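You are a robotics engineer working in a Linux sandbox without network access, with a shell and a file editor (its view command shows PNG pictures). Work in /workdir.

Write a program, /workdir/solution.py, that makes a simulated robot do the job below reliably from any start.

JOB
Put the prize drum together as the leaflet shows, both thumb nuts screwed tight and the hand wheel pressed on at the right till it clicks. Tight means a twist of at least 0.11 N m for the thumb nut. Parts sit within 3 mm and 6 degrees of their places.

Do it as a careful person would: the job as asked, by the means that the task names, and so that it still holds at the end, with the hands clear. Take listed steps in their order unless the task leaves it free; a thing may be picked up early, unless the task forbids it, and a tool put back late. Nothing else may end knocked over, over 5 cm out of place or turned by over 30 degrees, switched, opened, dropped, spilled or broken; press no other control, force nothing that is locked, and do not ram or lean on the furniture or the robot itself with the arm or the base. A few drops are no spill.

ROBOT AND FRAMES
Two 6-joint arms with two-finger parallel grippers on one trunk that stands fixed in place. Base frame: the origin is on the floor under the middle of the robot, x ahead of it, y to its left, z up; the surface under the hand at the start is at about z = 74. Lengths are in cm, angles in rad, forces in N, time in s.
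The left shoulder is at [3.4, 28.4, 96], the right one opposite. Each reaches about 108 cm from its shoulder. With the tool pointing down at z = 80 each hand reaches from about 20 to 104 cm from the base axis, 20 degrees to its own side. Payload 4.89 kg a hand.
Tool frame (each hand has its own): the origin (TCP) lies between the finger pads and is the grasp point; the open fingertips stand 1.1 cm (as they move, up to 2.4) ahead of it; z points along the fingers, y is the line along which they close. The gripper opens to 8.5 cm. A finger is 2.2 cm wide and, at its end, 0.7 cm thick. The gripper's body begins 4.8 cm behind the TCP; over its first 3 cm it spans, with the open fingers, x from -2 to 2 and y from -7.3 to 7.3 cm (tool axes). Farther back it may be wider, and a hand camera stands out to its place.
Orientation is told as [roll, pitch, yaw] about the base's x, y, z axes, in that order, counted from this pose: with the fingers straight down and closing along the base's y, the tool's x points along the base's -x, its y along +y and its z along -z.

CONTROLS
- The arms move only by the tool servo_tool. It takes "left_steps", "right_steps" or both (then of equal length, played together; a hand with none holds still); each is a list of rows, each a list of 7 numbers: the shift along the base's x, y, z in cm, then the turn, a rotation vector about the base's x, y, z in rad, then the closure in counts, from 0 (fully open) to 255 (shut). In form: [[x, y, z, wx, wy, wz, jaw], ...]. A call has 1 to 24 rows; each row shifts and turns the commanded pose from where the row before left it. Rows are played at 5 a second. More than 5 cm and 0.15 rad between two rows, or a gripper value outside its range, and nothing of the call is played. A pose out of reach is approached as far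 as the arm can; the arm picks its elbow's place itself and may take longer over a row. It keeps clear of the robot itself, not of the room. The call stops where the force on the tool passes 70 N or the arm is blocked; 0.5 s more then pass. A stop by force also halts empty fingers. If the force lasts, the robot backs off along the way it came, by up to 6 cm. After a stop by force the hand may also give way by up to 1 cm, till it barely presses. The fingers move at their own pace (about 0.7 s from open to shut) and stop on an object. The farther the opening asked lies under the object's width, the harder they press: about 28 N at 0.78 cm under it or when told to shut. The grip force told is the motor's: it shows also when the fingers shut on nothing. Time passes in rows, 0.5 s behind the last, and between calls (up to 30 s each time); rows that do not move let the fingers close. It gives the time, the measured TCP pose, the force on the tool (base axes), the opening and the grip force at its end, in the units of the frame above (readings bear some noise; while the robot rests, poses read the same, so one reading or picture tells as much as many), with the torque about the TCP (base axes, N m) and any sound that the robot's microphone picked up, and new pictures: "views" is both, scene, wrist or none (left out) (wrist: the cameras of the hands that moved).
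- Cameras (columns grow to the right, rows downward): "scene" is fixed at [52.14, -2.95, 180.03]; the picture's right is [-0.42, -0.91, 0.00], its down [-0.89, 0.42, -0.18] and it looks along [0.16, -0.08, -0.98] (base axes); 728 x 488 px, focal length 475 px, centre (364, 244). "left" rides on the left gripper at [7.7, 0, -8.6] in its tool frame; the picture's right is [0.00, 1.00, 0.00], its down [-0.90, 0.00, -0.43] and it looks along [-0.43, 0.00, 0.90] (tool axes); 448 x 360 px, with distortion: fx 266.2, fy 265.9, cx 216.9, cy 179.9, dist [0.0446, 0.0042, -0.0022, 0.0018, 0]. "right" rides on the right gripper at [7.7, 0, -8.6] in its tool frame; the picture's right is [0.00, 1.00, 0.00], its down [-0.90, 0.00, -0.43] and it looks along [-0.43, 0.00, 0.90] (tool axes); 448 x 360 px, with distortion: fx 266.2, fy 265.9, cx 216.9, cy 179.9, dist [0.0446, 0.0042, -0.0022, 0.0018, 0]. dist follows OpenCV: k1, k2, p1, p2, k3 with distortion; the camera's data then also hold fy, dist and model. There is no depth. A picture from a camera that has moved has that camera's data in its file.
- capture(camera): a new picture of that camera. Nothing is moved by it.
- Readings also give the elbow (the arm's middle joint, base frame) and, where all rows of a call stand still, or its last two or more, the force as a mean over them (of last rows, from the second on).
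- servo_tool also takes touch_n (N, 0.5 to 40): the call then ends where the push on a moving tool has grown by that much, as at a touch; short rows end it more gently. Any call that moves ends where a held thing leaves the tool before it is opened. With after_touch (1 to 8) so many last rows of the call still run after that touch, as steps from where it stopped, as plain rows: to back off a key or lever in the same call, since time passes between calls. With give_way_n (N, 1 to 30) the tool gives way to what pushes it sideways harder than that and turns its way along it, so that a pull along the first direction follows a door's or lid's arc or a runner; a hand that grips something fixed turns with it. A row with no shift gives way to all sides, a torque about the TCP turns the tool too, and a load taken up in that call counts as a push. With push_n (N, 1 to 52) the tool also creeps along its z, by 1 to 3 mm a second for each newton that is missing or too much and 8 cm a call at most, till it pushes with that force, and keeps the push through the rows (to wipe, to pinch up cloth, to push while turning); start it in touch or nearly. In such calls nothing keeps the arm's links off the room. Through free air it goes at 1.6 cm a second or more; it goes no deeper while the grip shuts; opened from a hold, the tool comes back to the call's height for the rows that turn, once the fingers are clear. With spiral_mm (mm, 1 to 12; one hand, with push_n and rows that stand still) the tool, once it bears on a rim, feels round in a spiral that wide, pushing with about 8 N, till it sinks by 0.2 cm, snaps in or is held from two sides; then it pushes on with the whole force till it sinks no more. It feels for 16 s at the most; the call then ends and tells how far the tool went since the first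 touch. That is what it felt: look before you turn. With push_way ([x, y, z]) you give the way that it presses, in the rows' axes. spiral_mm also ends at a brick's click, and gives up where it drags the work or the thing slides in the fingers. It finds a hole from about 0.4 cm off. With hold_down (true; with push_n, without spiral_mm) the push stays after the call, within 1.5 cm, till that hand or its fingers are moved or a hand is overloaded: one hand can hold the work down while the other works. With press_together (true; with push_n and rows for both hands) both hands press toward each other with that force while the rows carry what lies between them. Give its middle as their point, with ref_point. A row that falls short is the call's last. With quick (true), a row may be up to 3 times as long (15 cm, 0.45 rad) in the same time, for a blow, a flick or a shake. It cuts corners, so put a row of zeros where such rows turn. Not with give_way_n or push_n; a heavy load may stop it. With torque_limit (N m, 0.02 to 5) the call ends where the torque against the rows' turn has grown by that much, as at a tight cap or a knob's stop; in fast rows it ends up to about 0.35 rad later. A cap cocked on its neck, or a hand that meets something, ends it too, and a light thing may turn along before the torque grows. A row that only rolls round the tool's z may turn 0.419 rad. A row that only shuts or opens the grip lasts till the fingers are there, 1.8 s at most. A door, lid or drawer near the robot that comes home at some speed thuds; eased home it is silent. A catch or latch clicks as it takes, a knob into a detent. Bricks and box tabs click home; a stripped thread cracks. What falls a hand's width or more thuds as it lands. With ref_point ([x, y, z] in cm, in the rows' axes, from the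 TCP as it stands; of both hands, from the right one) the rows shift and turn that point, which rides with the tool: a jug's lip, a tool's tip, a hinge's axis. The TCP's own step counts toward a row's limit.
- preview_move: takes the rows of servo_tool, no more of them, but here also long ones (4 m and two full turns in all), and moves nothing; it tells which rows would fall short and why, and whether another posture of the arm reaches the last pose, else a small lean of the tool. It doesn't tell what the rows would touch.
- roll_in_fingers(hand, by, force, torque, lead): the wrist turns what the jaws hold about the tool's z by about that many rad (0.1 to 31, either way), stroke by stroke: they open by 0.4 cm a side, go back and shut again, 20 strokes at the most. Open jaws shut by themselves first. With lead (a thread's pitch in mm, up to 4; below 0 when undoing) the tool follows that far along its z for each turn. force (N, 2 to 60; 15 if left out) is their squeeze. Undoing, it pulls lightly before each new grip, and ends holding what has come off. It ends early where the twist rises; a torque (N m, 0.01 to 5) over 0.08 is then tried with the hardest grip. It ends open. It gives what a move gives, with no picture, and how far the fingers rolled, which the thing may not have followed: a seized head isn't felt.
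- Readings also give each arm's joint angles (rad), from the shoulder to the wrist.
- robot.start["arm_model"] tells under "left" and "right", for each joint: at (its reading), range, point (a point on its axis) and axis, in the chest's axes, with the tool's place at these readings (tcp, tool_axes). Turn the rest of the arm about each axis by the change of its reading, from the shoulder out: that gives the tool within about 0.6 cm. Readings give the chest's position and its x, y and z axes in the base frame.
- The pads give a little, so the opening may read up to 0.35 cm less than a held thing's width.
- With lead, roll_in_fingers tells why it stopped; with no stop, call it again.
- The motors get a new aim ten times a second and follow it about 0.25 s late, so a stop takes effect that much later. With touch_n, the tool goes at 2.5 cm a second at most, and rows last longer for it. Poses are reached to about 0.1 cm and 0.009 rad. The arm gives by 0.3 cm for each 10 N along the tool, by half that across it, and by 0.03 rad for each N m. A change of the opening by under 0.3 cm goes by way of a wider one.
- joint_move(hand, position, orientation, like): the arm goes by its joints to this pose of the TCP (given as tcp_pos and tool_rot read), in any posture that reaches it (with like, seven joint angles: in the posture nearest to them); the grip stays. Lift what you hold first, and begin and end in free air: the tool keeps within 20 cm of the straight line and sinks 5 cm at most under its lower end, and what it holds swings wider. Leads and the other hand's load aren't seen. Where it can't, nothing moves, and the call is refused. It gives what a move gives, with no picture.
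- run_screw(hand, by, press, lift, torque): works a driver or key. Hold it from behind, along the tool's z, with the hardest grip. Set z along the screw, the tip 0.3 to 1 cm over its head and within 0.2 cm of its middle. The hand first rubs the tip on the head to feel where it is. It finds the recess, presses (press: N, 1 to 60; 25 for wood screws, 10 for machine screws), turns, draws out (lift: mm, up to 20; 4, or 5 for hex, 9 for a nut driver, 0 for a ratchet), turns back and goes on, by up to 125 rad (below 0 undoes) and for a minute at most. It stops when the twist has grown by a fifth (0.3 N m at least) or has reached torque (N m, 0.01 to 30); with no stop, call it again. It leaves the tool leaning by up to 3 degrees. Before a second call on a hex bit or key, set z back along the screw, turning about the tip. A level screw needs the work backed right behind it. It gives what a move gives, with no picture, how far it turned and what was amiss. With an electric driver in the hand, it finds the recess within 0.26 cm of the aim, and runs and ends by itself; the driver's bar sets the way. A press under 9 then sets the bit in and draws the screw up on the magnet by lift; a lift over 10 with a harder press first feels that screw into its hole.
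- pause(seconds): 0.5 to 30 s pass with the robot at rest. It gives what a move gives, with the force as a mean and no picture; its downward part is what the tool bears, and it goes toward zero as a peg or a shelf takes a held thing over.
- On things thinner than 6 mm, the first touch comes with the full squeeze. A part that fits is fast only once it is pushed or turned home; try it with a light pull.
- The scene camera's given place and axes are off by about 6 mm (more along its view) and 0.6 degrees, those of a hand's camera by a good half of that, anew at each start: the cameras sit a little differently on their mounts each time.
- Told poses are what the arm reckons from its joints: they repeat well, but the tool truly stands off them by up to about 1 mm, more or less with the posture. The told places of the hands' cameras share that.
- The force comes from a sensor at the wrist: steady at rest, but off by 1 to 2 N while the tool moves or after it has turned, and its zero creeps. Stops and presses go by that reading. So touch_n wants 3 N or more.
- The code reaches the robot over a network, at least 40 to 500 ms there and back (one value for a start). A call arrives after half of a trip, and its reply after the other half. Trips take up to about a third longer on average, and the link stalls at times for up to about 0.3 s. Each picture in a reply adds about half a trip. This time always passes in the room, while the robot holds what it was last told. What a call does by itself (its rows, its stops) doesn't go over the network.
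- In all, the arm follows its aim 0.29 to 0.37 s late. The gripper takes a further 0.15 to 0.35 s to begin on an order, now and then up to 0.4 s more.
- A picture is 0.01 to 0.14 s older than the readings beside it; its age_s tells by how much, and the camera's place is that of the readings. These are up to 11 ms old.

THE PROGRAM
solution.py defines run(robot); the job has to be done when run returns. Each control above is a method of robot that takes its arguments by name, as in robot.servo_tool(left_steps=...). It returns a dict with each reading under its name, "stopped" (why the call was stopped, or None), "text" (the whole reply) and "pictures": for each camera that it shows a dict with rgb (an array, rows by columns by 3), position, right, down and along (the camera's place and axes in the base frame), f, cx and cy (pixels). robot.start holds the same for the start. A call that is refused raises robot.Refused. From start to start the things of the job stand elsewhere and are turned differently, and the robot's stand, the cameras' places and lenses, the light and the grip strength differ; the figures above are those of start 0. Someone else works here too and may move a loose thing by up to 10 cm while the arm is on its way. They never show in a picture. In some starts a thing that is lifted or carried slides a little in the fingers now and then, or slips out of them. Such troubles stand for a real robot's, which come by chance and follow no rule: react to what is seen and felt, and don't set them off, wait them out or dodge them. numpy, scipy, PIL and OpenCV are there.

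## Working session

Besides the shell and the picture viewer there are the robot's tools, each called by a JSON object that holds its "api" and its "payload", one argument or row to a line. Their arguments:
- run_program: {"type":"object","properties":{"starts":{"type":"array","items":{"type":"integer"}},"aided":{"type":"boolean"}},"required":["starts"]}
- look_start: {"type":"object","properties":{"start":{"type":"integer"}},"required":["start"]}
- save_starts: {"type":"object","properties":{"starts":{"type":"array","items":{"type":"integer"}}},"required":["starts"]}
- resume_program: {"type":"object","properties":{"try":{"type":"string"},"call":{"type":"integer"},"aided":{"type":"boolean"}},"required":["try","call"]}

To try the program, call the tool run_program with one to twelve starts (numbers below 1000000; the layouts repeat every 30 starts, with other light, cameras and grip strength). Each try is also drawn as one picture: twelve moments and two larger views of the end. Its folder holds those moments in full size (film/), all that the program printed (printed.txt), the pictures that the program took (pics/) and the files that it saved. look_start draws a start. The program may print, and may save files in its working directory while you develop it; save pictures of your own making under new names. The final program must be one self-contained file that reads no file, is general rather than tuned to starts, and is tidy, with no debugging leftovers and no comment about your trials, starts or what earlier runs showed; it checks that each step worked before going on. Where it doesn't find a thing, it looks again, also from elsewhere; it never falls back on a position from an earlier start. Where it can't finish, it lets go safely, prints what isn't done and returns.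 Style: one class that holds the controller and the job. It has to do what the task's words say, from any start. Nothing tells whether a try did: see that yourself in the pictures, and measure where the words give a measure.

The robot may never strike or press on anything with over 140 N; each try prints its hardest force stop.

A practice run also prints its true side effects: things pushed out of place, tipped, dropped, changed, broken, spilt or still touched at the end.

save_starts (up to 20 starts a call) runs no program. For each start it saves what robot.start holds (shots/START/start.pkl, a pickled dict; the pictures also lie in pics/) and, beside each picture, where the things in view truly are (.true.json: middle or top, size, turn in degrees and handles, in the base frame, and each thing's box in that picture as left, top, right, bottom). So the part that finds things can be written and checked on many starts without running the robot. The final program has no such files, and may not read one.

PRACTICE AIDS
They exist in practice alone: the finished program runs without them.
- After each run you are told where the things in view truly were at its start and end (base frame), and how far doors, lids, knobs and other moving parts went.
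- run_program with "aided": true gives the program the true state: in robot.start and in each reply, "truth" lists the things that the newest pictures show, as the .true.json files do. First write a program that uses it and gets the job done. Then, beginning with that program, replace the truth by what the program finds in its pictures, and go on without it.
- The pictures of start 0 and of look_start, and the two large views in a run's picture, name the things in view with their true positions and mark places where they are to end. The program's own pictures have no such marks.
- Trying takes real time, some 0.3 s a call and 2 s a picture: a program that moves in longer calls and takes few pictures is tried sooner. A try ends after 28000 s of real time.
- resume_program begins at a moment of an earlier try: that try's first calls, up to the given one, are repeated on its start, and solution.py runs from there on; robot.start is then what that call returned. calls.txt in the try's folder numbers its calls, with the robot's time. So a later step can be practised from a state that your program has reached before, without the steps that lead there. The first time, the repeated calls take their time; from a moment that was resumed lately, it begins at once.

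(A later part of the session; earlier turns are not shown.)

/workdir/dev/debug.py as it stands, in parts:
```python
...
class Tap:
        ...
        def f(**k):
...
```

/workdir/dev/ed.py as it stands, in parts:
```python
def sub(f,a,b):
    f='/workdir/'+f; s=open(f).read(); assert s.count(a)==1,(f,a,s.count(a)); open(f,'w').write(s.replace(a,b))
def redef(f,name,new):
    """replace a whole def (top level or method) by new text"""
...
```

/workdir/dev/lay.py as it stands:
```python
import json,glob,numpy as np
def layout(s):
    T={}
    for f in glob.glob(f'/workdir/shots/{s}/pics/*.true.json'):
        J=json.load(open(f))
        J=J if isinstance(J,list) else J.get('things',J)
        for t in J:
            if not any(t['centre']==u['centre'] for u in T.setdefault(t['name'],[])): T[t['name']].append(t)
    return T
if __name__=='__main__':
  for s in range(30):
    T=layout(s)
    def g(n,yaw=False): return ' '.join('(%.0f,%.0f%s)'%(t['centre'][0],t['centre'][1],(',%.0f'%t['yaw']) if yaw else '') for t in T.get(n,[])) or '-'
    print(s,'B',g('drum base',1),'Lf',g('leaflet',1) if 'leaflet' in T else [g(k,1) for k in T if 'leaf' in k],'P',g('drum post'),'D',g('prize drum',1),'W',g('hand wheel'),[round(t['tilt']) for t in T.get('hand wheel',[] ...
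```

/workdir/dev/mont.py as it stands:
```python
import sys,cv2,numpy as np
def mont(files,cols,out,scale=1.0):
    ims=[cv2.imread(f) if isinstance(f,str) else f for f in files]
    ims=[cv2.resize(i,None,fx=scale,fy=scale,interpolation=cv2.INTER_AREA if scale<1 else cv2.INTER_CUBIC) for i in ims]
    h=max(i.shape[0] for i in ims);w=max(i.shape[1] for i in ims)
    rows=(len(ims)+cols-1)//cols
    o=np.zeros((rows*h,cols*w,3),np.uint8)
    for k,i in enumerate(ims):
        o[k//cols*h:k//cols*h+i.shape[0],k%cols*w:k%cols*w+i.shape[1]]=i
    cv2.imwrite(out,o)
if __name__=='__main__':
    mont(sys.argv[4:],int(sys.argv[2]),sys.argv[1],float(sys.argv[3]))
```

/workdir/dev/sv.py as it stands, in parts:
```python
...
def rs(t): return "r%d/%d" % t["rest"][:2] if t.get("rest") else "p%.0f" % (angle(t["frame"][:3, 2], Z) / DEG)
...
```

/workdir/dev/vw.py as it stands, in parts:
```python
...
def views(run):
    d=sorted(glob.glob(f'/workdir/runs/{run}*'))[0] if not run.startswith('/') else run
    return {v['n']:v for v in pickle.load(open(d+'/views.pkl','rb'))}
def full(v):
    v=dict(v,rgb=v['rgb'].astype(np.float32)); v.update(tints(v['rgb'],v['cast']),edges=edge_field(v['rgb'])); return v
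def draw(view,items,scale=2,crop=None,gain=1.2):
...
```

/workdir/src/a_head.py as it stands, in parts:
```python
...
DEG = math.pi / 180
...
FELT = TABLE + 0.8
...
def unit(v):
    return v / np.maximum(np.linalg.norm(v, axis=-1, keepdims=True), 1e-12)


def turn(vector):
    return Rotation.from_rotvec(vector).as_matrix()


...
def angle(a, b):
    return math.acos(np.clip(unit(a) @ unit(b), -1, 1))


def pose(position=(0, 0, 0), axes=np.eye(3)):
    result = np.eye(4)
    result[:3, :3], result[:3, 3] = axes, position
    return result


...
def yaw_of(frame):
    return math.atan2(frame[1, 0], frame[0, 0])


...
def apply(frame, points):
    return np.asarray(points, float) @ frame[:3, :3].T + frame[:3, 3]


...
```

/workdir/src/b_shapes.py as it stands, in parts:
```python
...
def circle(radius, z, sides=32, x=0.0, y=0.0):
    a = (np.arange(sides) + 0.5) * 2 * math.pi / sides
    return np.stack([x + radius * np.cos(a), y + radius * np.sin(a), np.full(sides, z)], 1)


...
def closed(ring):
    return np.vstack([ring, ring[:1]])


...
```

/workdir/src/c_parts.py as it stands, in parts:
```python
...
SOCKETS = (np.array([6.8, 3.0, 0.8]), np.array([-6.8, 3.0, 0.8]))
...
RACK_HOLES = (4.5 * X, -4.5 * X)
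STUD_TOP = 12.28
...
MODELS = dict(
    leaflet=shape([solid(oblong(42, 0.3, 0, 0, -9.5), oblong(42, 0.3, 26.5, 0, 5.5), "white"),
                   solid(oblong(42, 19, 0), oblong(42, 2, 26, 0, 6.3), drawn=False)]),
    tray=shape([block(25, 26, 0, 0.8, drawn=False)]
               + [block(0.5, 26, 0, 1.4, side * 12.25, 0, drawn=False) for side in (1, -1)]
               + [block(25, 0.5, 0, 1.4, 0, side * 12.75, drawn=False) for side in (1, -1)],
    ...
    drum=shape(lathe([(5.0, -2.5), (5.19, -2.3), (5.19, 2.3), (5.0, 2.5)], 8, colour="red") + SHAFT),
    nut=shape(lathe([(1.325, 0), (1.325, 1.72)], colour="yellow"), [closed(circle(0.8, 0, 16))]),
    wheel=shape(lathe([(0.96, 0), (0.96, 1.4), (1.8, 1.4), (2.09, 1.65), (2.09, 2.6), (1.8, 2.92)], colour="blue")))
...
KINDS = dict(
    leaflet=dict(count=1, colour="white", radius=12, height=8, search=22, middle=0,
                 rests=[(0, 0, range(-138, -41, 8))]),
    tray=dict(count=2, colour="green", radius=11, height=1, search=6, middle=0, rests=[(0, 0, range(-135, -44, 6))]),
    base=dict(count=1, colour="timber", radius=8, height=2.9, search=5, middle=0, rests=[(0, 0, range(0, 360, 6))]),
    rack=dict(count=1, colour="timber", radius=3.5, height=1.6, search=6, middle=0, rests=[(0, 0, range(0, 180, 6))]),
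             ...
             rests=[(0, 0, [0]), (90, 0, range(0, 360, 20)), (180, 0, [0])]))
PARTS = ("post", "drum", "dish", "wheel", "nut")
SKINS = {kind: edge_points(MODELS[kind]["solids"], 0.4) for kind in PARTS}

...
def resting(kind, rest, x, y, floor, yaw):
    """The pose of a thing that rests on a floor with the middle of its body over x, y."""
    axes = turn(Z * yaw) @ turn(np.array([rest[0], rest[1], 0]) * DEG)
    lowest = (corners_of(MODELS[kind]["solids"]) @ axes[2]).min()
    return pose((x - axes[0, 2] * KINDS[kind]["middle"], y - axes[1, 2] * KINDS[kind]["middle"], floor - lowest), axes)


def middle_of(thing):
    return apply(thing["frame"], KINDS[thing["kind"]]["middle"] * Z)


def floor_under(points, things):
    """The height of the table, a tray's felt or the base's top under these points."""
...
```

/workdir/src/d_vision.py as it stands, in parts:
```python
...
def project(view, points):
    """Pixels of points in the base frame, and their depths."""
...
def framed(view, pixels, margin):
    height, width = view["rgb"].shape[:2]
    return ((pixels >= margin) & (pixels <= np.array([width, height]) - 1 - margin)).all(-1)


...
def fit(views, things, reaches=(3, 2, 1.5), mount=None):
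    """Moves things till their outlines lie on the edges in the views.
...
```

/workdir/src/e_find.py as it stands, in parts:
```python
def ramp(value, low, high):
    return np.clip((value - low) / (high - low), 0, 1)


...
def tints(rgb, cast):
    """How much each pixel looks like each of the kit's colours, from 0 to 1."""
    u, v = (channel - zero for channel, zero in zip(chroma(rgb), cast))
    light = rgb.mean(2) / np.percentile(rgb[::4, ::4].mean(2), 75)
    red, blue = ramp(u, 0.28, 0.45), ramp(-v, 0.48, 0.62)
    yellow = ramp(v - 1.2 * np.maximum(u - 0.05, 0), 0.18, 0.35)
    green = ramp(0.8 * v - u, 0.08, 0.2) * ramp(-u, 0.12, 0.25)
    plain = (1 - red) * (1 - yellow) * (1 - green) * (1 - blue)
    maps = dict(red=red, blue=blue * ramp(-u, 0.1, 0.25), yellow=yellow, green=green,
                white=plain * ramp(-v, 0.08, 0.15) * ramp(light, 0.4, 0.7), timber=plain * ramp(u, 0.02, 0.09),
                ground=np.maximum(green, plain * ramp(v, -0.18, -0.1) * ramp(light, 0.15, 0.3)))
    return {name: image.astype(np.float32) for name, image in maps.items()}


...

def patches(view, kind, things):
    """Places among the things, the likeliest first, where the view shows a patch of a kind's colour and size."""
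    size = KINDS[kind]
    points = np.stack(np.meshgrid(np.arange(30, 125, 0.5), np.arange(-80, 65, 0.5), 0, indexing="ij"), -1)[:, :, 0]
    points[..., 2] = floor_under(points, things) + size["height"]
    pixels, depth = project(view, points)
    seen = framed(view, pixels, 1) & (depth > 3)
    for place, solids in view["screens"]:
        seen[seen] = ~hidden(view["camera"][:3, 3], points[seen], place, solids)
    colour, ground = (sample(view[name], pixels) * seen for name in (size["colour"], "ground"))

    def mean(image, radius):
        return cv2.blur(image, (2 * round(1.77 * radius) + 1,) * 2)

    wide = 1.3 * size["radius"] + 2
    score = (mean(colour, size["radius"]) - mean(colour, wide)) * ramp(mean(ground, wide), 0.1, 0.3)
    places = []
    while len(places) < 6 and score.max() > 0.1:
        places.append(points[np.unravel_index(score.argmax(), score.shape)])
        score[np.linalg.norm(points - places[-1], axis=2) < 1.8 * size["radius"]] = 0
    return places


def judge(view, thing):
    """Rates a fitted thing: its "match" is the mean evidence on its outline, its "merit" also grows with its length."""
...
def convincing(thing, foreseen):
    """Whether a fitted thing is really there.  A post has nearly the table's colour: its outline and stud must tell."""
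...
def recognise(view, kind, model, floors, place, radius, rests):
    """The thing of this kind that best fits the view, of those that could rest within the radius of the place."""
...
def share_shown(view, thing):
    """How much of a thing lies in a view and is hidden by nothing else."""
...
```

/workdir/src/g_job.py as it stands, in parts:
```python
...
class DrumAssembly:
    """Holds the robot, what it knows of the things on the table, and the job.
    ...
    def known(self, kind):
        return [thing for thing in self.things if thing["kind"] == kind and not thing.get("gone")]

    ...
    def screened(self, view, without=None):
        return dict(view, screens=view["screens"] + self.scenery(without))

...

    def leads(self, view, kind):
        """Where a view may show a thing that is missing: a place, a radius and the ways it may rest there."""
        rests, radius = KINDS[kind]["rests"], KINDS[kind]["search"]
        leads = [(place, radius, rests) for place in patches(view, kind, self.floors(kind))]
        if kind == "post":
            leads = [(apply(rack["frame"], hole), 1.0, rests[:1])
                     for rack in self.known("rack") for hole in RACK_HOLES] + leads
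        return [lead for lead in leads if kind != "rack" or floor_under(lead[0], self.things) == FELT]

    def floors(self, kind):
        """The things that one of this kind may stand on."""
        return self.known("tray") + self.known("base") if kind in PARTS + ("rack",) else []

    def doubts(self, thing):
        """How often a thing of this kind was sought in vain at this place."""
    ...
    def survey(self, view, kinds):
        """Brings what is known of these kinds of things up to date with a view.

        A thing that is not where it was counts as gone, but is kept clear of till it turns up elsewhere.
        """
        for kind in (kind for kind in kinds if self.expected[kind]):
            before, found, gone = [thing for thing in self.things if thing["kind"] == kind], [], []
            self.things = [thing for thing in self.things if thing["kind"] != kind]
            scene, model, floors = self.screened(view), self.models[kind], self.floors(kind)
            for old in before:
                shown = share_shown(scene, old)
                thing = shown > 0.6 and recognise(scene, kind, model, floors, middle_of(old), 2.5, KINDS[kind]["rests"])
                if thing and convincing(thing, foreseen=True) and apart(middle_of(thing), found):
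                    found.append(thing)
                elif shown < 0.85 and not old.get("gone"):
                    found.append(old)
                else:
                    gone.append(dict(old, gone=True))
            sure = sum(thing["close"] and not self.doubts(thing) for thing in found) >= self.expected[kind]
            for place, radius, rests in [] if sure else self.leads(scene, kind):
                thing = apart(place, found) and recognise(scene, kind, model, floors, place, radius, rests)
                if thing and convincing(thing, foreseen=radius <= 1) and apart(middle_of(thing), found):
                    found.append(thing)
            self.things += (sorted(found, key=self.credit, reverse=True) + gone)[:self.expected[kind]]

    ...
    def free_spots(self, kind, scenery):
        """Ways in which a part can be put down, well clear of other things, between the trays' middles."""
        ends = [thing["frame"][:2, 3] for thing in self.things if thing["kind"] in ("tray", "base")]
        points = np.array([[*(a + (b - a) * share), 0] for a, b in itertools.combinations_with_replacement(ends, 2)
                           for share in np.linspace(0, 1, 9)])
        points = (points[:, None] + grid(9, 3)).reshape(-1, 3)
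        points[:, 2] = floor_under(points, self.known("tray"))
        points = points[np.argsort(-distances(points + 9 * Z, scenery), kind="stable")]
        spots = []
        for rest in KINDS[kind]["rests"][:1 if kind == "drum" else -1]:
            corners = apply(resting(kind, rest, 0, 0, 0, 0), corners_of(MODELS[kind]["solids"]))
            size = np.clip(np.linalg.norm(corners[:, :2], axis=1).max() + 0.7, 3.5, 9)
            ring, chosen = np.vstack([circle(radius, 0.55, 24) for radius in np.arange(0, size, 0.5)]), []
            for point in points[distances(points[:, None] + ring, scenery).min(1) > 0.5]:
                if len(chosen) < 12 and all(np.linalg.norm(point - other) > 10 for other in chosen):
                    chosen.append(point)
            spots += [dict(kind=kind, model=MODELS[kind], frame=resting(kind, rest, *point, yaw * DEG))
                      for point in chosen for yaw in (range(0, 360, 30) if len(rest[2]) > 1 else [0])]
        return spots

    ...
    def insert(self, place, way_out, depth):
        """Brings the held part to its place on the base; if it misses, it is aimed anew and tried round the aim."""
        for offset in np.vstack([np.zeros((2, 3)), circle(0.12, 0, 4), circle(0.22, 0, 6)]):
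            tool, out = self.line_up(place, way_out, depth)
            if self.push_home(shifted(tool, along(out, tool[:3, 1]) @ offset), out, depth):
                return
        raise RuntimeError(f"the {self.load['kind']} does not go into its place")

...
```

```bash
cd /workdir && cat dev/t8.py; cat dev/ed.py; cat dev/t6.py | head -60
```

```text
# plans for dropped parts
exec(open('/workdir/dev/t6.py').read().split("if __name__")[0])
rng=np.random.default_rng(0); N=int(sys.argv[1]); kinds=sys.argv[2].split(',')
for si,(name,kind,place,way,depth) in enumerate(STEPS):
  if kind not in kinds or si in (2,5): continue
  for ri,rest in enumerate(KINDS[kind]['rests']):
    if ri==0 and kind=='post': continue
    res=[]; t0=time.time()
    for s in rng.permutation(30)[:N]:
        J=world(s); base=J.known('base')[0]
        for _,k,p,*_ in STEPS[:si]:
            base['model']=with_part(base['model'],MOUNTED[k],p); J.things.remove(J.known(k)[0])
        old=J.known(kind)[0]; J.things=[t for t in J.things if t is not old]
        for _ in range(200):
            c=middle_of(old)+(base['frame'][:3,3]-middle_of(old))*rng.uniform()+rng.normal(0,4,3)
            f=resting(kind,rest,c[0],c[1],float(floor_under(c,J.things)),rng.uniform(0,6.28))
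            pts=apply(f,np.vstack([np.linspace(b['corners'],b['middle'],4).reshape(-1,3) for b in MODELS[kind]['solids']]))+0.1*Z
            if distances(pts,J.scenery()).min()>0.01 and np.ptp(floor_under(pts,J.things))==0: break
        th=dict(old,frame=f); J.things.append(th); hops=0
        while True:
            p=J.plan(th,base['frame']@place)
            if p['cost']>=BARRED: res.append('X%d'%s+('t' if grasp_costs(kind,th['frame'],J.scenery(th))[0].min()>=BARRED else 's%d'%len({tuple(middle_of(x)[:2].round()) for x in J.free_spots(kind,J.scenery(th))}))+('b' if f[2,3]>76.7 and floor_under(c,J.things)>76 else '')); break
            if p['spot'] is None or hops>3: res.append('%d'%hops); break
            J.things=[t for t in J.things if t is not th]; th=p['spot']; J.things.append(th); hops+=1
    print(kind,rest[:2],' '.join(res),'%.0fs'%((time.time()-t0)/N),flush=True)
def sub(f,a,b):
    f='/workdir/'+f; s=open(f).read(); assert s.count(a)==1,(f,a,s.count(a)); open(f,'w').write(s.replace(a,b))
def redef(f,name,new):
    """replace a whole def (top level or method) by new text"""
    import re
    f='/workdir/'+f; s=open(f).read()
    m=re.search(r'^( *)def %s\('%name,s,re.M); assert m,name
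    ind=len(m.group(1)); L=s[m.start():].split('\n'); k=1
    while k<len(L) and (not L[k].strip() or len(L[k])-len(L[k].lstrip())>ind): k+=1
    while not L[k-1].strip(): k-=1
    end=m.start()+len('\n'.join(L[:k]))
    open(f,'w').write(s[:m.start()]+new.strip('\n')+s[end:])
import sys; sys.path.insert(0,'/workdir/dev')
import glob,pickle,time
exec(''.join(open(f).read() for f in sorted(glob.glob('/workdir/src/[a-g]_*.py'))))
from lay import layout
np.set_printoptions(suppress=True,linewidth=200,precision=2)
class R: pass
def fr(f): return "(%.0f %.0f %.0f z%s)" % (*f[:3, 3], np.round(f[:3, 2], 2))
def world(s):
    r=R(); r.start=pickle.load(open(f'/workdir/shots/{s}/start.pkl','rb')); J=DrumAssembly(r); T=layout(s)
    def add(kind,frame,rest=0): J.things.append(dict(kind=kind,frame=frame,model=MODELS[kind],match=1,support=1,close=True,seen_in=0,rest=KINDS[kind]['rests'][rest]))
    tp=lambda t,z:flat(t['centre'][0],t['centre'][1],z,t['yaw']*DEG)
    b=T['drum base'][0]; add('base',tp(b,74))
    for n in('drum post tray','drum wheel tray'): add('tray',tp(T[n][0],74) if n in T else flat(T['prize drum'][0]['centre'][0]-4,T['prize drum'][0]['centre'][1],74,-90*DEG))
    add('rack',tp(T['drum post tray'][0],74)@flat(5.5,2,0.8,90*DEG))
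    L=T.get('prize drum leaflet'); add('leaflet',tp(L[0],74) if L else flat(b['centre'][0]+30,b['centre'][1],74,-90*DEG))
    for t in T['drum post']: add('post',tp(t,74.8))
    t=T['prize drum'][0]; a=(t['yaw']-244)*DEG; d=np.array([np.cos(a),np.sin(a),0]); add('drum',pose(np.array(t['centre'])-1.15*d,along(d,Z)))
    for k,n in(('nut','thumb nut'),('dish','catch dish'),('wheel','hand wheel')):
        for t in T[n]:
            c=np.array(t['centre']); r=int(t['tilt']>30); add(k,resting(k,KINDS[k]['rests'][r],c[0],c[1],float(floor_under(c,J.things)),(t['yaw']*DEG if r else 0)),r)
    return J
if __name__=='__main__':
  for s in map(int,sys.argv[1:]) if sys.argv[1:] else range(30):
    J=world(s); t0=time.time(); out=f'{s}: '
    for h in HANDS:
        q=posture(h,J.tool(h)[None]); assert np.abs(arm_at(h,q)[0][0]-J.tool(h)).max()<1e-6
    for name,kind,place,way,depth in STEPS:
        base=J.known('base')[0]
        for i in range(4):
            p=min((J.plan(t,base['frame']@place) for t in J.known(kind)),key=lambda p:p['cost'])
            out+=f"{kind[0]}:{p['hand'][0]}{p['cost']:.1f}/{angle(p['tool'][:3,2],-Z)/DEG:.0f} "
            J.things=[t for t in J.things if t is not p['thing']]
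            if p['spot'] is None or p['cost']>=BARRED: break
            out+=f"via z{p['spot']['frame'][2,2]:.1f}{p['spot']['frame'][:2,3].round()} "; J.things.append(p['spot'])
        if kind=='nut': c,h,t=J.turning(base['frame']@place); out+=f"T{h[0]}{c:.1f} "
        base['model']=with_part(base['model'],MODELS[kind],place)
    print(out,round(time.time()-t0,1),flush=True)
```

```bash
cd /workdir && sed -e 's|c=middle_of(old)+.*|c=base["frame"][:3,3]+rng.uniform(-12,12,3)|' -e "s|if ri==0 and kind=='post': continue||" -e 's|or si in (2,5)|or si in (1,4)|' dev/t8.py > dev/t9.py && (timeout 550 python dev/t9.py 16 nut,wheel > /tmp/a.txt &  timeout 550 python dev/t9.py 16 post,dish,drum > /tmp/b.txt; wait); cat /tmp/a.txt /tmp/b.txt
```

```text
nut (0, 0) 0 0 0 0 0 0 0 0 0 0 0 0 0 0 0 0 0s
nut (90, 0) X24t X3t 0 X7tb X18tb 0 1 X11tb 0 X17tb X20t 0 X12t X2tb X9tb X14t 3s
nut (180, 0) X1tb 1 1 1 X7s7 1 1 1 X25tb 1 X14tb X24tb X13tb 1 1 X23s8 4s
wheel (0, 0) 0 0 0 0 0 X11tb X29tb 0 0 X19tb 0 X3tb 0 1 X20tb 0 3s
wheel (57, 0) X28t 0 X9t X18t 0 0 X25tb X5tb 0 0 X26t X8tb X21t 0 0 X13tb 3s
wheel (90, 0) X0tb X12t 0 X1t X27t X24tb 0 0 0 1 X17tb X16t X2t 0 0 X7t 3s
wheel (180, 0) X5tb X14tb X25tb 1 1 1 1 X0tb X3tb 1 1 X29tb X27tb X13tb X9tb 1 4s
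dish (0, 0) 0 0 0 0 0 0 0 0 0 0 0 0 0 0 0 0 0s
dish (76, 0) 0 0 0 0 0 0 1 1 X15t 0 0 0 0 0 0 0 1s
dish (180, 0) 1 1 1 X12s11 1 1 1 1 1 1 1 1 1 1 1 X8s12 5s
post (0, 0) 0 0 0 0 0 0 0 0 0 0 0 0 0 0 0 0 0s
post (90, 0) 0 1 0 0 1 0 0 X26t X21t X15tb 0 1 X17tb 1 1 0 3s
post (0, 90) 0 0 1 1 1 X1tb X2t X28t X18tb 1 1 1 X22tb 0 X29s10 1 5s
drum (90, 0) 0 0 0 0 X0tb 0 0 0 0 0 0 0 0 0 0 0 0s
drum (49, 0) 0 0 0 0 0 0 0 0 0 0 0 0 0 0 0 0 0s
drum (122, 0) 0 0 0 0 0 X26tb 0 0 0 0 0 0 0 0 0 0 0s
```

```bash
cd /workdir && cat > /tmp/q.py <<'E'
import sys; sys.path.insert(0,'/workdir/dev')
from vw import *
V=views('026_start135')
ims=[]
for n in (41,42,44,45,62,63):
    v=V[n]; F=[f for f in v['fits'] if len(f[0]['solids'])==1 and f[0]['solids'][0]['colour']=='yellow']
    c=project(v,apply(F[0][1],0.9*Z))[0]; r=45 if n in (44,45,62,63) else 22
    for items in ([],F):
        im=draw(v,items,6); a=((c-r)*6).astype(int).clip(0); ims.append(cv2.resize(im[a[1]:a[1]+12*r,a[0]:a[0]+12*r],(360,360)))
mont(ims,4,'/workdir/v/m.png',1)
E
python /tmp/q.py
```

```text
(no output)
```

View /workdir/v/m.png

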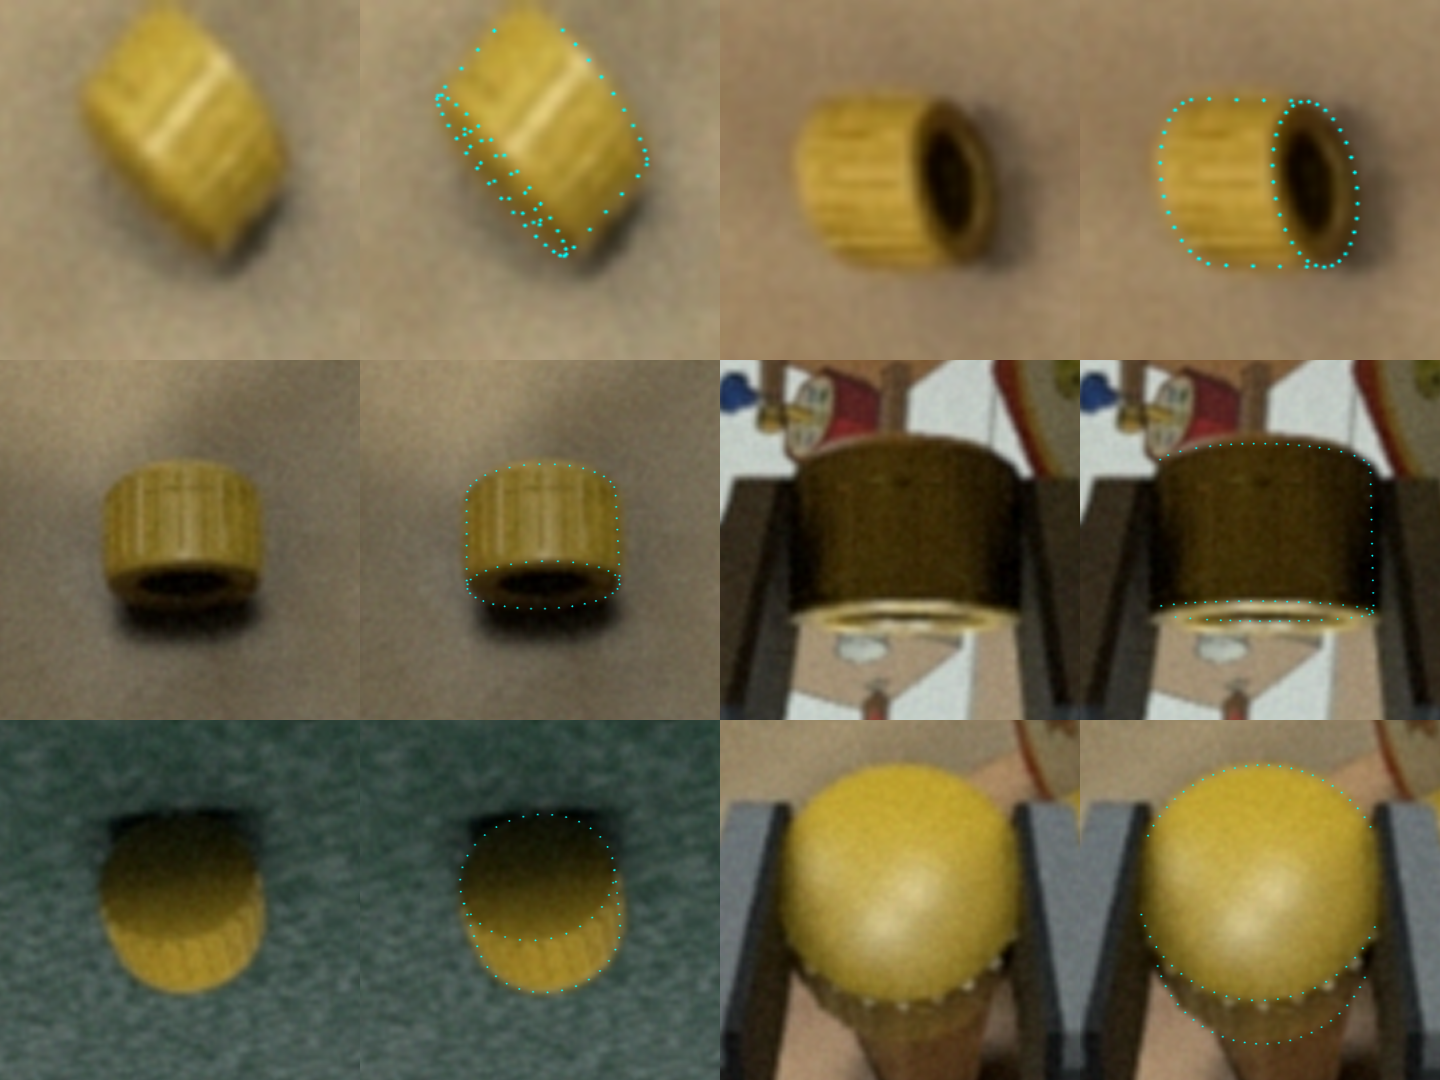

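```bash
cd /workdir && cat > dev/nutdir.py <<'E'
# merit of both directions for nuts that are not upright
import sys; sys.path.insert(0,'/workdir/dev')
from sv import *
for run in sorted(glob.glob('/workdir/runs/0*/views.pkl')):
    d=run[:-10]
    if not any(k in d for k in sys.argv[1:]): continue
    try: V=views(d)
    except Exception as e: continue
    for n,v in V.items():
        T=[t for t in v['truth'] or [] if t['name']=='thumb nut' and t['tilt']>45 and t['centre'][2]>70]
        if not T or v['load'] or 'models' not in v: continue
        for t in T:
            w=full(v); c=np.array(t['centre'])
            if not framed(w,project(w,c)[0],15): continue
            sc=[(x['frame'],x['model']['solids']) for x in v['things'] if x['kind']!='nut']; w['screens']=w['screens']+sc
            r=recognise(w,'nut',MODELS['nut'],[x for x in v['things'] if x['kind'] in('tray','base')],c,2,KINDS['nut']['rests'])
            if not r: continue
            f=dict(r,frame=r['frame']@pose(1.72*Z,turn(X*math.pi))); fit([w],[f]); judge(w,f)
            eye=unit(w['camera'][:3,3]-c)
            print(d[-12:],n,v['name'],'tilt',t['tilt'],'yaw',t['yaw'],rs(r),'z',r['frame'][:3,2],'bore faces %.2f'%(-r['frame'][:3,2]@eye),'merit %.1f vs %.1f'%(r['merit'],f['merit']),'m%.2f s%.2f'%(r['match'],r['support']))
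E
python dev/nutdir.py 026_ 025_ 022_ 2>&1 | tail -40
```

```text
026_start135 39 scene tilt 90 yaw 2.0 r90/0 z [ 0.01 -1.    0.  ] bore faces 0.02 merit 7.0 vs 6.5 m1.18 s1.00
026_start135 41 right tilt 90 yaw 2.0 r90/0 z [0.01 1.   0.  ] bore faces 0.18 merit 7.7 vs 7.0 m1.20 s0.76
026_start135 42 left tilt 90 yaw 2.0 r90/0 z [ 0.  1. -0.] bore faces -0.47 merit 8.8 vs 7.8 m1.38 s0.96
026_start135 43 right tilt 90 yaw 2.0 r90/0 z [-0.03  1.    0.  ] bore faces 0.30 merit 7.2 vs 7.4 m1.20 s0.73
026_start135 44 right tilt 90 yaw 2.0 r90/0 z [-0.03  1.   -0.  ] bore faces -0.36 merit 10.6 vs 10.2 m1.38 s0.87
026_start135 57 scene tilt 90 yaw 91.0 r90/0 z [0.99 0.13 0.  ] bore faces 0.24 merit 6.1 vs 5.7 m1.17 s0.78
026_start135 58 right tilt 90 yaw 91.0 r90/0 z [ 1.    0.08 -0.  ] bore faces 0.03 merit 5.5 vs 5.0 m1.12 s0.67
026_start135 59 right tilt 90 yaw 91.0 r90/0 z [-0.99  0.12  0.  ] bore faces 0.08 merit 7.4 vs 6.8 m1.18 s0.76
026_start135 61 right tilt 90 yaw 91.0 r90/0 z [-1.   -0.06  0.  ] bore faces 0.08 merit 8.5 vs 6.9 m1.26 s0.94
026_start135 62 right tilt 90 yaw 91.0 r90/0 z [-1.   -0.03  0.  ] bore faces -0.81 merit 10.3 vs 9.0 m1.37 s0.79
```

```bash
cd /workdir && python - <<'E'
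import sys; sys.path.insert(0,'dev')
from ed import *
sub('src/c_parts.py','[closed(circle(0.8, 0, 16))]),','[closed(circle(0.8, 0, 16))], "shade"),')
sub('src/d_vision.py','''                ground=np.maximum(green, plain * ramp(v, -0.18, -0.1) * ramp(light, 0.15, 0.3)))''','''                ground=np.maximum(green, plain * ramp(v, -0.18, -0.1) * ramp(light, 0.15, 0.3)),
                shade=-1.5 * np.log(np.clip(light, 0.05, 1)))''')
sub('src/d_vision.py','''"""How much each pixel looks like each of the kit's colours, from 0 to 1."""''','''"""How much each pixel looks like each of the kit's colours, from 0 to 1, and how deep in shade it lies."""''')
E
python dev/nutdir.py 026_ 015_ 2>&1 | tail -40; grep -l "thumb nut" runs/*/log.txt | head -3; grep -l "nut([^)]*) r90\|nut([^)]*) r180" runs/*/log.txt
```

```text
Traceback (most recent call last):
  File "/workdir/dev/nutdir.py", line 16, in <module>
    r=recognise(w,'nut',MODELS['nut'],[x for x in v['things'] if x['kind'] in('tray','base')],c,2,KINDS['nut']['rests'])
  File "<string>", line 607, in recognise
  File "<string>", line 500, in search
KeyError: 'shade'
runs/016_start60/log.txt
runs/022_start105/log.txt
runs/026_start135/log.txt
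runs/026_start136/log.txtTraceback (most recent call last):
  File "<stdin>", line 4, in <module>
  File "/workdir/dev/ed.py", line 2, in sub
    f='/workdir/'+f; s=open(f).read(); assert s.count(a)==1,(f,a,s.count(a)); open(f,'w').write(s.replace(a,b))
                                              ^^^^^^^^^^^^^
AssertionError: ('/workdir/src/d_vision.py', '                ground=np.maximum(green, plain * ramp(v, -0.18, -0.1) * ramp(light, 0.15, 0.3)))', 0)
```

```bash
cd /workdir && grep -n "def tints" -A14 src/*.py; for f in src/*.py; do echo $f $(grep -c "^def \|^class " $f); done; grep -n "^def " src/d_vision.py | tail -3
```

```text
src/e_find.py:19:def tints(rgb, cast):
src/e_find.py-20-    """How much each pixel looks like each of the kit's colours, from 0 to 1."""
src/e_find.py-21-    u, v = (channel - zero for channel, zero in zip(chroma(rgb), cast))
src/e_find.py-22-    light = rgb.mean(2) / np.percentile(rgb[::4, ::4].mean(2), 75)
src/e_find.py-23-    red, blue = ramp(u, 0.28, 0.45), ramp(-v, 0.48, 0.62)
src/e_find.py-24-    yellow = ramp(v - 1.2 * np.maximum(u - 0.05, 0), 0.18, 0.35)
src/e_find.py-25-    green = ramp(0.8 * v - u, 0.08, 0.2) * ramp(-u, 0.12, 0.25)
src/e_find.py-26-    plain = (1 - red) * (1 - yellow) * (1 - green) * (1 - blue)
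src/e_find.py-27-    maps = dict(red=red, blue=blue * ramp(-u, 0.1, 0.25), yellow=yellow, green=green,
src/e_find.py-28-                white=plain * ramp(-v, 0.08, 0.15) * ramp(light, 0.4, 0.7), timber=plain * ramp(u, 0.02, 0.09),
src/e_find.py-29-                ground=np.maximum(green, plain * ramp(v, -0.18, -0.1) * ramp(light, 0.15, 0.3)))
src/e_find.py-30-    return {name: image.astype(np.float32) for name, image in maps.items()}
src/e_find.py-31-
src/e_find.py-32-
src/e_find.py-33-def edge_field(rgb):
src/a_head.py 12
src/b_shapes.py 10
src/c_parts.py 7
src/d_vision.py 12
src/e_find.py 18
src/f_arm.py 16
src/g_job.py 2
118:def fit(views, things, reaches=(3, 2, 1.5), mount=None):
165:def calibrate(views):
180:def thing_of(model, frame, spread, axes=np.eye(3), pivot=(0, 0, 0)):
```

```bash
cd /workdir && python - <<'E'
import sys; sys.path.insert(0,'dev')
from ed import *
sub('src/e_find.py','''                ground=np.maximum(green, plain * ramp(v, -0.18, -0.1) * ramp(light, 0.15, 0.3)))''','''                ground=np.maximum(green, plain * ramp(v, -0.18, -0.1) * ramp(light, 0.15, 0.3)),
                shade=-1.5 * np.log(np.clip(light, 0.05, 1)))''')
sub('src/e_find.py','''"""How much each pixel looks like each of the kit's colours, from 0 to 1."""''','''"""How much each pixel looks like each of the kit's colours, from 0 to 1, and how deep in shade it lies."""''')
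E
python dev/nutdir.py 026_ 016_ 2>&1 | tail -40; grep "nut([^)]*) r90\|nut([^)]*) r180" runs/016_start60/log.txt runs/022_start105/log.txt runs/026_start136/log.txt | grep -o "^[^:]*:\|nut([^)]*) r[19][^;|]*" | tr '\n' ' '
```

```text
/016_start60 46 scene tilt 180 yaw -118.0 r180/0 z [ 0. -0. -1.] bore faces 0.98 merit 6.2 vs 5.2 m1.12 s0.98
/016_start60 50 scene tilt 180 yaw -118.0 r180/0 z [ 0. -0. -1.] bore faces 0.98 merit 6.6 vs 5.5 m1.11 s0.96
/016_start60 56 right tilt 180 yaw -118.0 r180/0 z [ 0.  0. -1.] bore faces 0.91 merit 10.7 vs 8.3 m1.49 s0.94
/016_start60 61 right tilt 180 yaw -118.0 r180/0 z [-0. -0. -1.] bore faces 0.92 merit 11.9 vs 8.8 m1.59 s0.90
026_start135 39 scene tilt 90 yaw 2.0 r90/0 z [ 0.01 -1.    0.  ] bore faces 0.02 merit 7.0 vs 6.5 m1.18 s1.00
026_start135 41 right tilt 90 yaw 2.0 r90/0 z [0. 1. 0.] bore faces 0.18 merit 7.9 vs 7.1 m1.25 s0.75
026_start135 42 left tilt 90 yaw 2.0 r90/0 z [-0.01 -1.    0.  ] bore faces 0.47 merit 11.0 vs 8.7 m1.77 s0.72
026_start135 43 right tilt 90 yaw 2.0 r90/0 z [-0.03  1.    0.  ] bore faces 0.30 merit 7.8 vs 7.4 m1.29 s0.73
026_start135 44 right tilt 90 yaw 2.0 r90/0 z [ 0.03 -1.    0.  ] bore faces 0.36 merit 13.9 vs 10.6 m1.70 s0.78
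026_start135 57 scene tilt 90 yaw 91.0 r90/0 z [0.99 0.13 0.  ] bore faces 0.24 merit 6.2 vs 5.7 m1.19 s0.78
026_start135 58 right tilt 90 yaw 91.0 r90/0 z [ 1.    0.08 -0.  ] bore faces 0.03 merit 5.5 vs 5.0 m1.11 s0.67
026_start135 59 right tilt 90 yaw 91.0 r90/0 z [-1.   -0.06  0.  ] bore faces 0.19 merit 7.6 vs 6.0 m1.37 s0.59
026_start135 61 right tilt 90 yaw 91.0 r90/0 z [-1.   -0.06  0.  ] bore faces 0.08 merit 8.5 vs 6.9 m1.26 s0.94
026_start135 62 right tilt 90 yaw 91.0 r90/0 z [-1.   -0.03  0.  ] bore faces -0.81 merit 10.3 vs 9.0 m1.37 s0.79
runs/016_start60/log.txt: nut(71.8 -8.3 77.6) r180 y0 m1.08 s0.94  runs/016_start60/log.txt: nut(71.8 -8.3 77.6) r180 y-0 m1.07 s0.92  runs/016_start60/log.txt: nut(72.0 -7.7 77.6) r180 y-0 m1.24 s0.94  runs/016_start60/log.txt: nut(71.8 -7.9 77.6) r180 y-0 m1.21 s0.90  runs/022_start105/log.txt: nut(63.6 14.6 76.1) r90 y-178 m1.01 s0.88  runs/026_start136/log.txt: nut(77.7 13.7 76.1) r90/0 y-112 m0.82 s0.63  
```

```bash
cd /workdir && cp -r src /tmp/src_before && python - <<'E'
import sys; sys.path.insert(0,'dev')
from ed import *
sub('src/e_find.py','shade=-1.5 * np.log(','shade=-np.log(')
# --- leads for posts
sub('src/e_find.py','''def patches(view, kind, things):
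    """Places among the things, the likeliest first, where the view shows a patch of a kind's colour and size."""
    size = KINDS[kind]
''','''def patches(view, size, things):
    """Places among the things, the likeliest first, where the view shows a patch of this colour, radius and height."""
''')
sub('src/c_parts.py','''PARTS = ("post", "drum", "dish", "wheel", "nut")
''','''STUD = dict(colour="yellow", radius=0.7, height=STUD_TOP)
PARTS = ("post", "drum", "dish", "wheel", "nut")
''')
sub('src/c_parts.py','''def middle_of(thing):''','''def leanings(yaw):
    """The ways in which a post can rest when it is stuck aslant in the mouth of a hole that has this yaw."""
    yaws = [yaw / DEG, yaw / DEG + 180]
    return [rest for lean in (8, 14, 20) for rest in ((lean, 0, yaws), (0, lean, yaws))]


def middle_of(thing):''')
redef('src/g_job.py','leads','''
    def leads(self, view, kind):
        """Where a view may show a thing that is missing: a place, a radius and the ways it may rest there."""
        rests, floors = KINDS[kind]["rests"], self.floors(kind)
        leads = [(place, KINDS[kind]["search"], rests) for place in patches(view, KINDS[kind], floors)
                 if kind != "rack" or floor_under(place, floors) == FELT]
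        if kind != "post":
            return leads
        in_rack, in_base = ([thing["frame"] @ pose(hole) for thing in self.known(owner) for hole in holes]
                            for owner, holes in (("rack", RACK_HOLES), ("base", SOCKETS)))
        return ([(hole[:3, 3], 1.0, rests[:1]) for hole in in_rack] + leads
                + [(place, 1.5, rests[:1]) for place in patches(view, STUD, floors)]
                + [(hole[:3, 3], 2.5, leanings(yaw_of(hole))) for hole in in_rack + in_base])
''')
sub('src/g_job.py','''                shown = share_shown(scene, old)
                thing = shown > 0.6 and recognise(scene, kind, model, floors, middle_of(old), 2.5, KINDS[kind]["rests"])
''','''                shown, rests = share_shown(scene, old), KINDS[kind]["rests"]
                rests = rests + [rest for rest in [old["rest"]] if rest and rest not in rests]
                thing = shown > 0.6 and recognise(scene, kind, model, floors, middle_of(old), 2.5, rests)
''')
sub('src/g_job.py','''spots += [dict(kind=kind, model=MODELS[kind], frame=resting(kind, rest, *point, yaw * DEG))''','''spots += [dict(kind=kind, model=MODELS[kind], rest=rest, frame=resting(kind, rest, *point, yaw * DEG))''')
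E
python dev/sv.py 026_start133 18,20,21,23,29,34 post; python dev/sv.py 026_start138 18,19,20,21 post
```

```text
18 scene 11s post [64.   9.2 80.8] r0/0 m0.36 s0.60 err [-0.72 -1.4   0.04] tilt 0
20 right 12s 
21 left 11s post [64.8 10.6 80.8] r0/0 m0.73 s0.75 err [ 0.08 -0.02  0.04] tilt 0
23 left 12s post [64.8 10.5 80.8] r0/0 m0.97 s0.88 err [ 0.09 -0.05 -0.  ] tilt 0
29 left 11s 
34 left 14s 
18 scene 10s post [78.8  7.1 80.8] r0/0 m0.72 s0.84 err [-0.69 -0.57  0.04] tilt 0
19 right 13s 
20 right 10s 
21 left 8s post [ 78.8 -14.6  78. ] p94 m0.78 s1.00 err [ 7.15  8.86 -4.98] tilt 0; post [79.4  7.7 80.8] r0/0 m0.75 s0.78 err [-0.13  0.03  0.04] tilt 0
```

```bash
cd /workdir && cat > dev/ld.py <<'E'
# ld.py RUN view : all post leads of a view
import sys; sys.path.insert(0,'/workdir/dev')
from sv import *
V=views(sys.argv[1]); ims=[]
for n in map(int,sys.argv[2].split(',')):
    v=V[n]; J=DrumAssembly.__new__(DrumAssembly); J.things=[dict(t) for t in v['things'] if t['kind']!='post']; J.expected=v['expected']; J.models=dict(v['models']); J.refuted=[]
    w=J.screened(full(v)); print('view',n,[(np.round(t['centre'],1),t['tilt'],t['yaw']) for t in v['truth'] or [] if t['name']=='drum post']); F=[]
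    for place,radius,rests in J.leads(w,'post'):
        t0=time.time(); r=recognise(w,'post',MODELS['post'],J.floors('post'),place,radius,rests)
        if r and (r['match']>0.4 or radius==2.5): print('  ',place.round(1),radius,len(rests),'->',middle_of(r).round(1),rs(r),'tilt %.0f'%(angle(r['frame'][:3,2],Z)/DEG),'m%.2f s%.2f L%.0f'%(r['match'],r['support'],r['length']),r['shows_brass'],convincing(r,radius<=1),'%.1fs'%(time.time()-t0))
        if r and r['match']>0.4: F.append((r['model'],r['frame']))
    ims.append(draw(w,F,2))
mont(ims,2,'/workdir/v/m.png',1)
E
python dev/ld.py 026_start138 19,20,21,22 > /tmp/a.txt; cp v/m.png v/m2.png; cat /tmp/a.txt;  python dev/ld.py 026_start133 21,23,29,34
```

```text
view 19 [(array([ 71.8, -23.5,  83. ]), 0, 1.0), (array([79.5,  7.7, 80.9]), 0, -2.0)]
   [ 67.  -31.   78.3] 4 3 -> [ 66.1 -28.3  77.9] r90/0 tilt 90 m0.64 s0.51 L137 False False 2.1s
   [ 67.  -28.   78.3] 4 3 -> [ 66.1 -28.3  77.9] r90/0 tilt 90 m0.64 s0.53 L137 False False 1.6s
   [ 72.  -31.   78.3] 4 3 -> [ 71.5 -32.4  77.2] p89 tilt 89 m0.40 s0.27 L134 False False 2.0s
   [ 74.  -54.   87.1] 1.5 1 -> [ 74.1 -53.5  80.8] r0/0 tilt 0 m0.46 s0.58 L117 True False 0.2s
   [ 73.5 -46.   87.1] 1.5 1 -> [ 73.6 -47.4  80.8] r0/0 tilt 0 m0.44 s0.51 L119 True False 0.2s
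   [ 74.  -52.5  87.1] 1.5 1 -> [ 74.1 -53.5  80.8] r0/0 tilt 0 m0.46 s0.60 L117 True False 0.2s
   [ 81.9 -25.8  74.7] 2.5 6 -> [ 82.2 -27.4  82.9] r14/0 tilt 14 m-0.01 s0.09 L131 False False 0.2s
view 20 [(array([ 71.8, -23.5,  83. ]), 0, 1.0), (array([79.5,  7.7, 80.9]), 0, -2.0)]
   [ 68.  -30.   78.3] 4 3 -> [ 67.1 -27.5  77.6] r0/90 tilt 90 m0.40 s0.35 L144 False False 1.5s
   [ 82.5 -16.5  78.3] 4 3 -> [ 83.3 -20.5  77.6] r0/90 tilt 90 m0.42 s0.35 L136 False False 1.6s
   [ 71.  -29.5  78.3] 4 3 -> [ 67.1 -27.5  77.6] r0/90 tilt 90 m0.40 s0.33 L144 False False 1.3s
   [ 67.5 -24.   78.3] 4 3 -> [ 71.8 -23.6  82.8] r0/0 tilt 0 m0.61 s0.68 L98 True False 1.3s
   [ 83.  -23.   78.3] 4 3 -> [ 83.3 -20.5  77.6] r0/90 tilt 90 m0.42 s0.35 L136 False False 1.4s
   [ 71.5 -23.5  89.1] 1.5 1 -> [ 71.8 -23.6  82.8] r0/0 tilt 0 m0.61 s0.66 L98 True False 0.2s
   [ 68.4 -26.9  74.8] 2.5 6 -> [ 70.3 -25.8  82.9] r8/0 tilt 8 m0.20 s0.45 L99 False False 0.3s
   [ 81.9 -25.8  74.7] 2.5 6 -> [ 82.5 -26.6  82.7] r0/20 tilt 20 m0.39 s0.34 L122 False False 0.3s
view 21 [(array([ 71.8, -23.5,  83. ]), 0, 1.0), (array([79.5,  7.7, 80.9]), 0, -2.0)]
   [78.8  7.1 74.8] 1.0 1 -> [79.4  7.7 80.8] r0/0 tilt 0 m0.75 s0.76 L108 True True 0.2s
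   [ 78.5 -15.   78.3] 4 3 -> [ 78.9 -13.6  77. ] p90 tilt 90 m0.92 s0.58 L44 False False 1.3s
   [ 78.5 -14.   75.5] 4 3 -> [ 78.8 -14.6  78. ] p94 tilt 94 m0.78 s1.00 L17 False True 1.3s
   [83.5  7.  76.3] 4 3 -> [79.4  7.7 80.8] r0/0 tilt 0 m0.75 s0.76 L108 True True 1.6s
   [81.   8.5 76.3] 4 3 -> [79.4  7.7 80.8] r0/0 tilt 0 m0.75 s0.75 L108 True True 1.2s
   [79.   8.  87.1] 1.5 1 -> [79.4  7.7 80.8] r0/0 tilt 0 m0.75 s0.77 L108 True True 0.2s
   [78.8  7.1 74.8] 2.5 6 -> [80.1  7.7 80.8] r0/8 tilt 8 m0.73 s0.66 L98 True False 0.6s
   [69.8  7.5 74.8] 2.5 6 -> [73.6  9.4 77.2] p90 tilt 90 m0.59 s0.57 L132 False False 0.7s
view 22 [(array([ 71.8, -23.5,  83. ]), 0, 1.0), (array([79.5,  7.7, 80.9]), 0, -2.0)]
   [ 68.  -30.   78.3] 4 3 -> [ 66.8 -25.8  77.6] r0/90 tilt 90 m0.46 s0.39 L118 False False 1.4s
   [ 83.  -29.   78.3] 4 3 -> [ 83.4 -24.7  77.6] r0/90 tilt 90 m0.44 s0.31 L146 False False 1.6s
   [ 72.5 -24.   78.3] 4 3 -> [ 71.9 -23.6  82.8] r0/0 tilt 0 m0.79 s0.82 L145 True True 0.9s
   [ 68.8 -26.7  74.6] 2.5 6 -> [ 66.8 -28.9  82.8] r20/0 tilt 20 m0.33 s0.32 L125 False False 0.3s
   [ 82.3 -25.6  74.6] 2.5 6 -> [ 80.2 -25.9  82.7] r0/20 tilt 20 m0.10 s0.22 L112 False False 0.3s
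view 21 [(array([64.7, 10.6, 80.9]), 0, -5.0), (array([72.1,  9.4, 81.8]), 17, -6.0)]
   [64.9 10.5 74.8] 1.0 1 -> [64.8 10.6 80.8] r0/0 tilt 0 m0.74 s0.75 L103 False True 0.2s
   [73.9  9.6 74.9] 2.5 6 -> [72.2  8.8 80.8] r0/14 tilt 14 m0.74 s0.67 L104 True False 0.6s
   [64.9 10.5 74.8] 2.5 6 -> [64.8 11.  80.9] r8/0 tilt 8 m0.65 s0.69 L113 False False 0.5s
view 23 [(array([64.7, 10.6, 80.9]), 0, -5.0), (array([72.1,  9.4, 81.8]), 17, -6.0)]
   [64.8 10.6 74.8] 1.0 1 -> [64.8 10.5 80.8] r0/0 tilt 0 m0.97 s0.87 L156 True True 0.2s
   [58.5 -4.5 78.3] 4 3 -> [58.4 -7.9 77.9] r90/0 tilt 90 m0.44 s0.27 L132 False False 2.1s
   [65.  11.  87.1] 1.5 1 -> [64.8 10.5 80.8] r0/0 tilt 0 m0.97 s0.87 L156 True True 0.2s
   [64.5  9.5 87.1] 1.5 1 -> [64.8 10.5 80.8] r0/0 tilt 0 m0.97 s0.87 L156 True True 0.3s
   [64.8 10.6 74.8] 2.5 6 -> [64.9 11.3 80.8] r8/0 tilt 7 m0.84 s0.59 L174 True False 0.6s
   [73.7  9.7 74.8] 2.5 6 -> [72.8  8.3 80.7] r0/20 tilt 20 m0.68 s0.53 L149 True False 1.0s
view 29 [(array([61.2, -6.6, 80.9]), 0, 102.0), (array([72.1,  9.4, 81.8]), 16, -6.0)]
   [ 59.  -10.   78.3] 4 3 -> [57.1 -9.6 77.9] r90/0 tilt 90 m0.50 s0.39 L87 False False 1.7s
   [57.  -5.5 78.3] 4 3 -> [56.6 -7.1 77.9] r90/0 tilt 90 m0.51 s0.41 L99 False False 2.2s
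   [78.5  7.5 76.3] 4 3 -> [72.2  9.7 77.2] p90 tilt 90 m0.47 s0.43 L115 True False 2.3s
   [64.8 10.6 74.8] 2.5 6 -> [67.4 11.8 77.2] p90 tilt 90 m0.64 s0.59 L127 False False 0.8s
   [73.7  9.7 74.8] 2.5 6 -> [73.2  9.  80.7] r0/20 tilt 20 m0.69 s0.62 L108 True False 0.7s
   [61.3 -6.7 74.7] 2.5 6 -> [60.6 -4.8 82.7] r0/20 tilt 20 m0.37 s0.30 L150 False False 0.4s
view 34 [(array([61.2, -6.6, 80.9]), 0, 102.0), (array([72.1,  9.4, 81.8]), 16, -6.0)]
   [70.  -3.  78.3] 4 3 -> [72.3 -5.2 77.9] r90/0 tilt 90 m0.61 s0.40 L132 False False 2.3s
   [71.   5.5 76.3] 4 3 -> [70.7  8.9 80.8] r0/0 tilt 0 m0.54 s0.60 L130 True False 2.0s
   [71.5 -5.5 78.3] 4 3 -> [72.4 -6.5 77.9] r90/0 tilt 90 m0.53 s0.37 L122 False False 2.2s
   [67.  -3.  78.3] 4 3 -> [71.2 -2.1 77.6] r0/90 tilt 90 m0.41 s0.31 L137 False False 2.0s
   [69.5 -1.5 75.5] 4 3 -> [71.9 -4.  77.9] r90/0 tilt 90 m0.53 s0.36 L142 False False 2.3s
   [72.5 -5.  75.5] 4 3 -> [72.3 -5.2 77.9] r90/0 tilt 90 m0.61 s0.40 L132 False False 2.3s
   [70.5  9.  87.1] 1.5 1 -> [70.7  8.9 80.8] r0/0 tilt 0 m0.54 s0.59 L130 True False 0.2s
   [64.9 10.5 74.8] 2.5 6 -> [65.9  9.6 80.7] r0/20 tilt 20 m0.22 s0.22 L103 False False 0.2s
   [73.9  9.6 74.8] 2.5 6 -> [72.   8.8 80.8] r0/14 tilt 14 m0.93 s0.71 L150 True False 0.8s
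```

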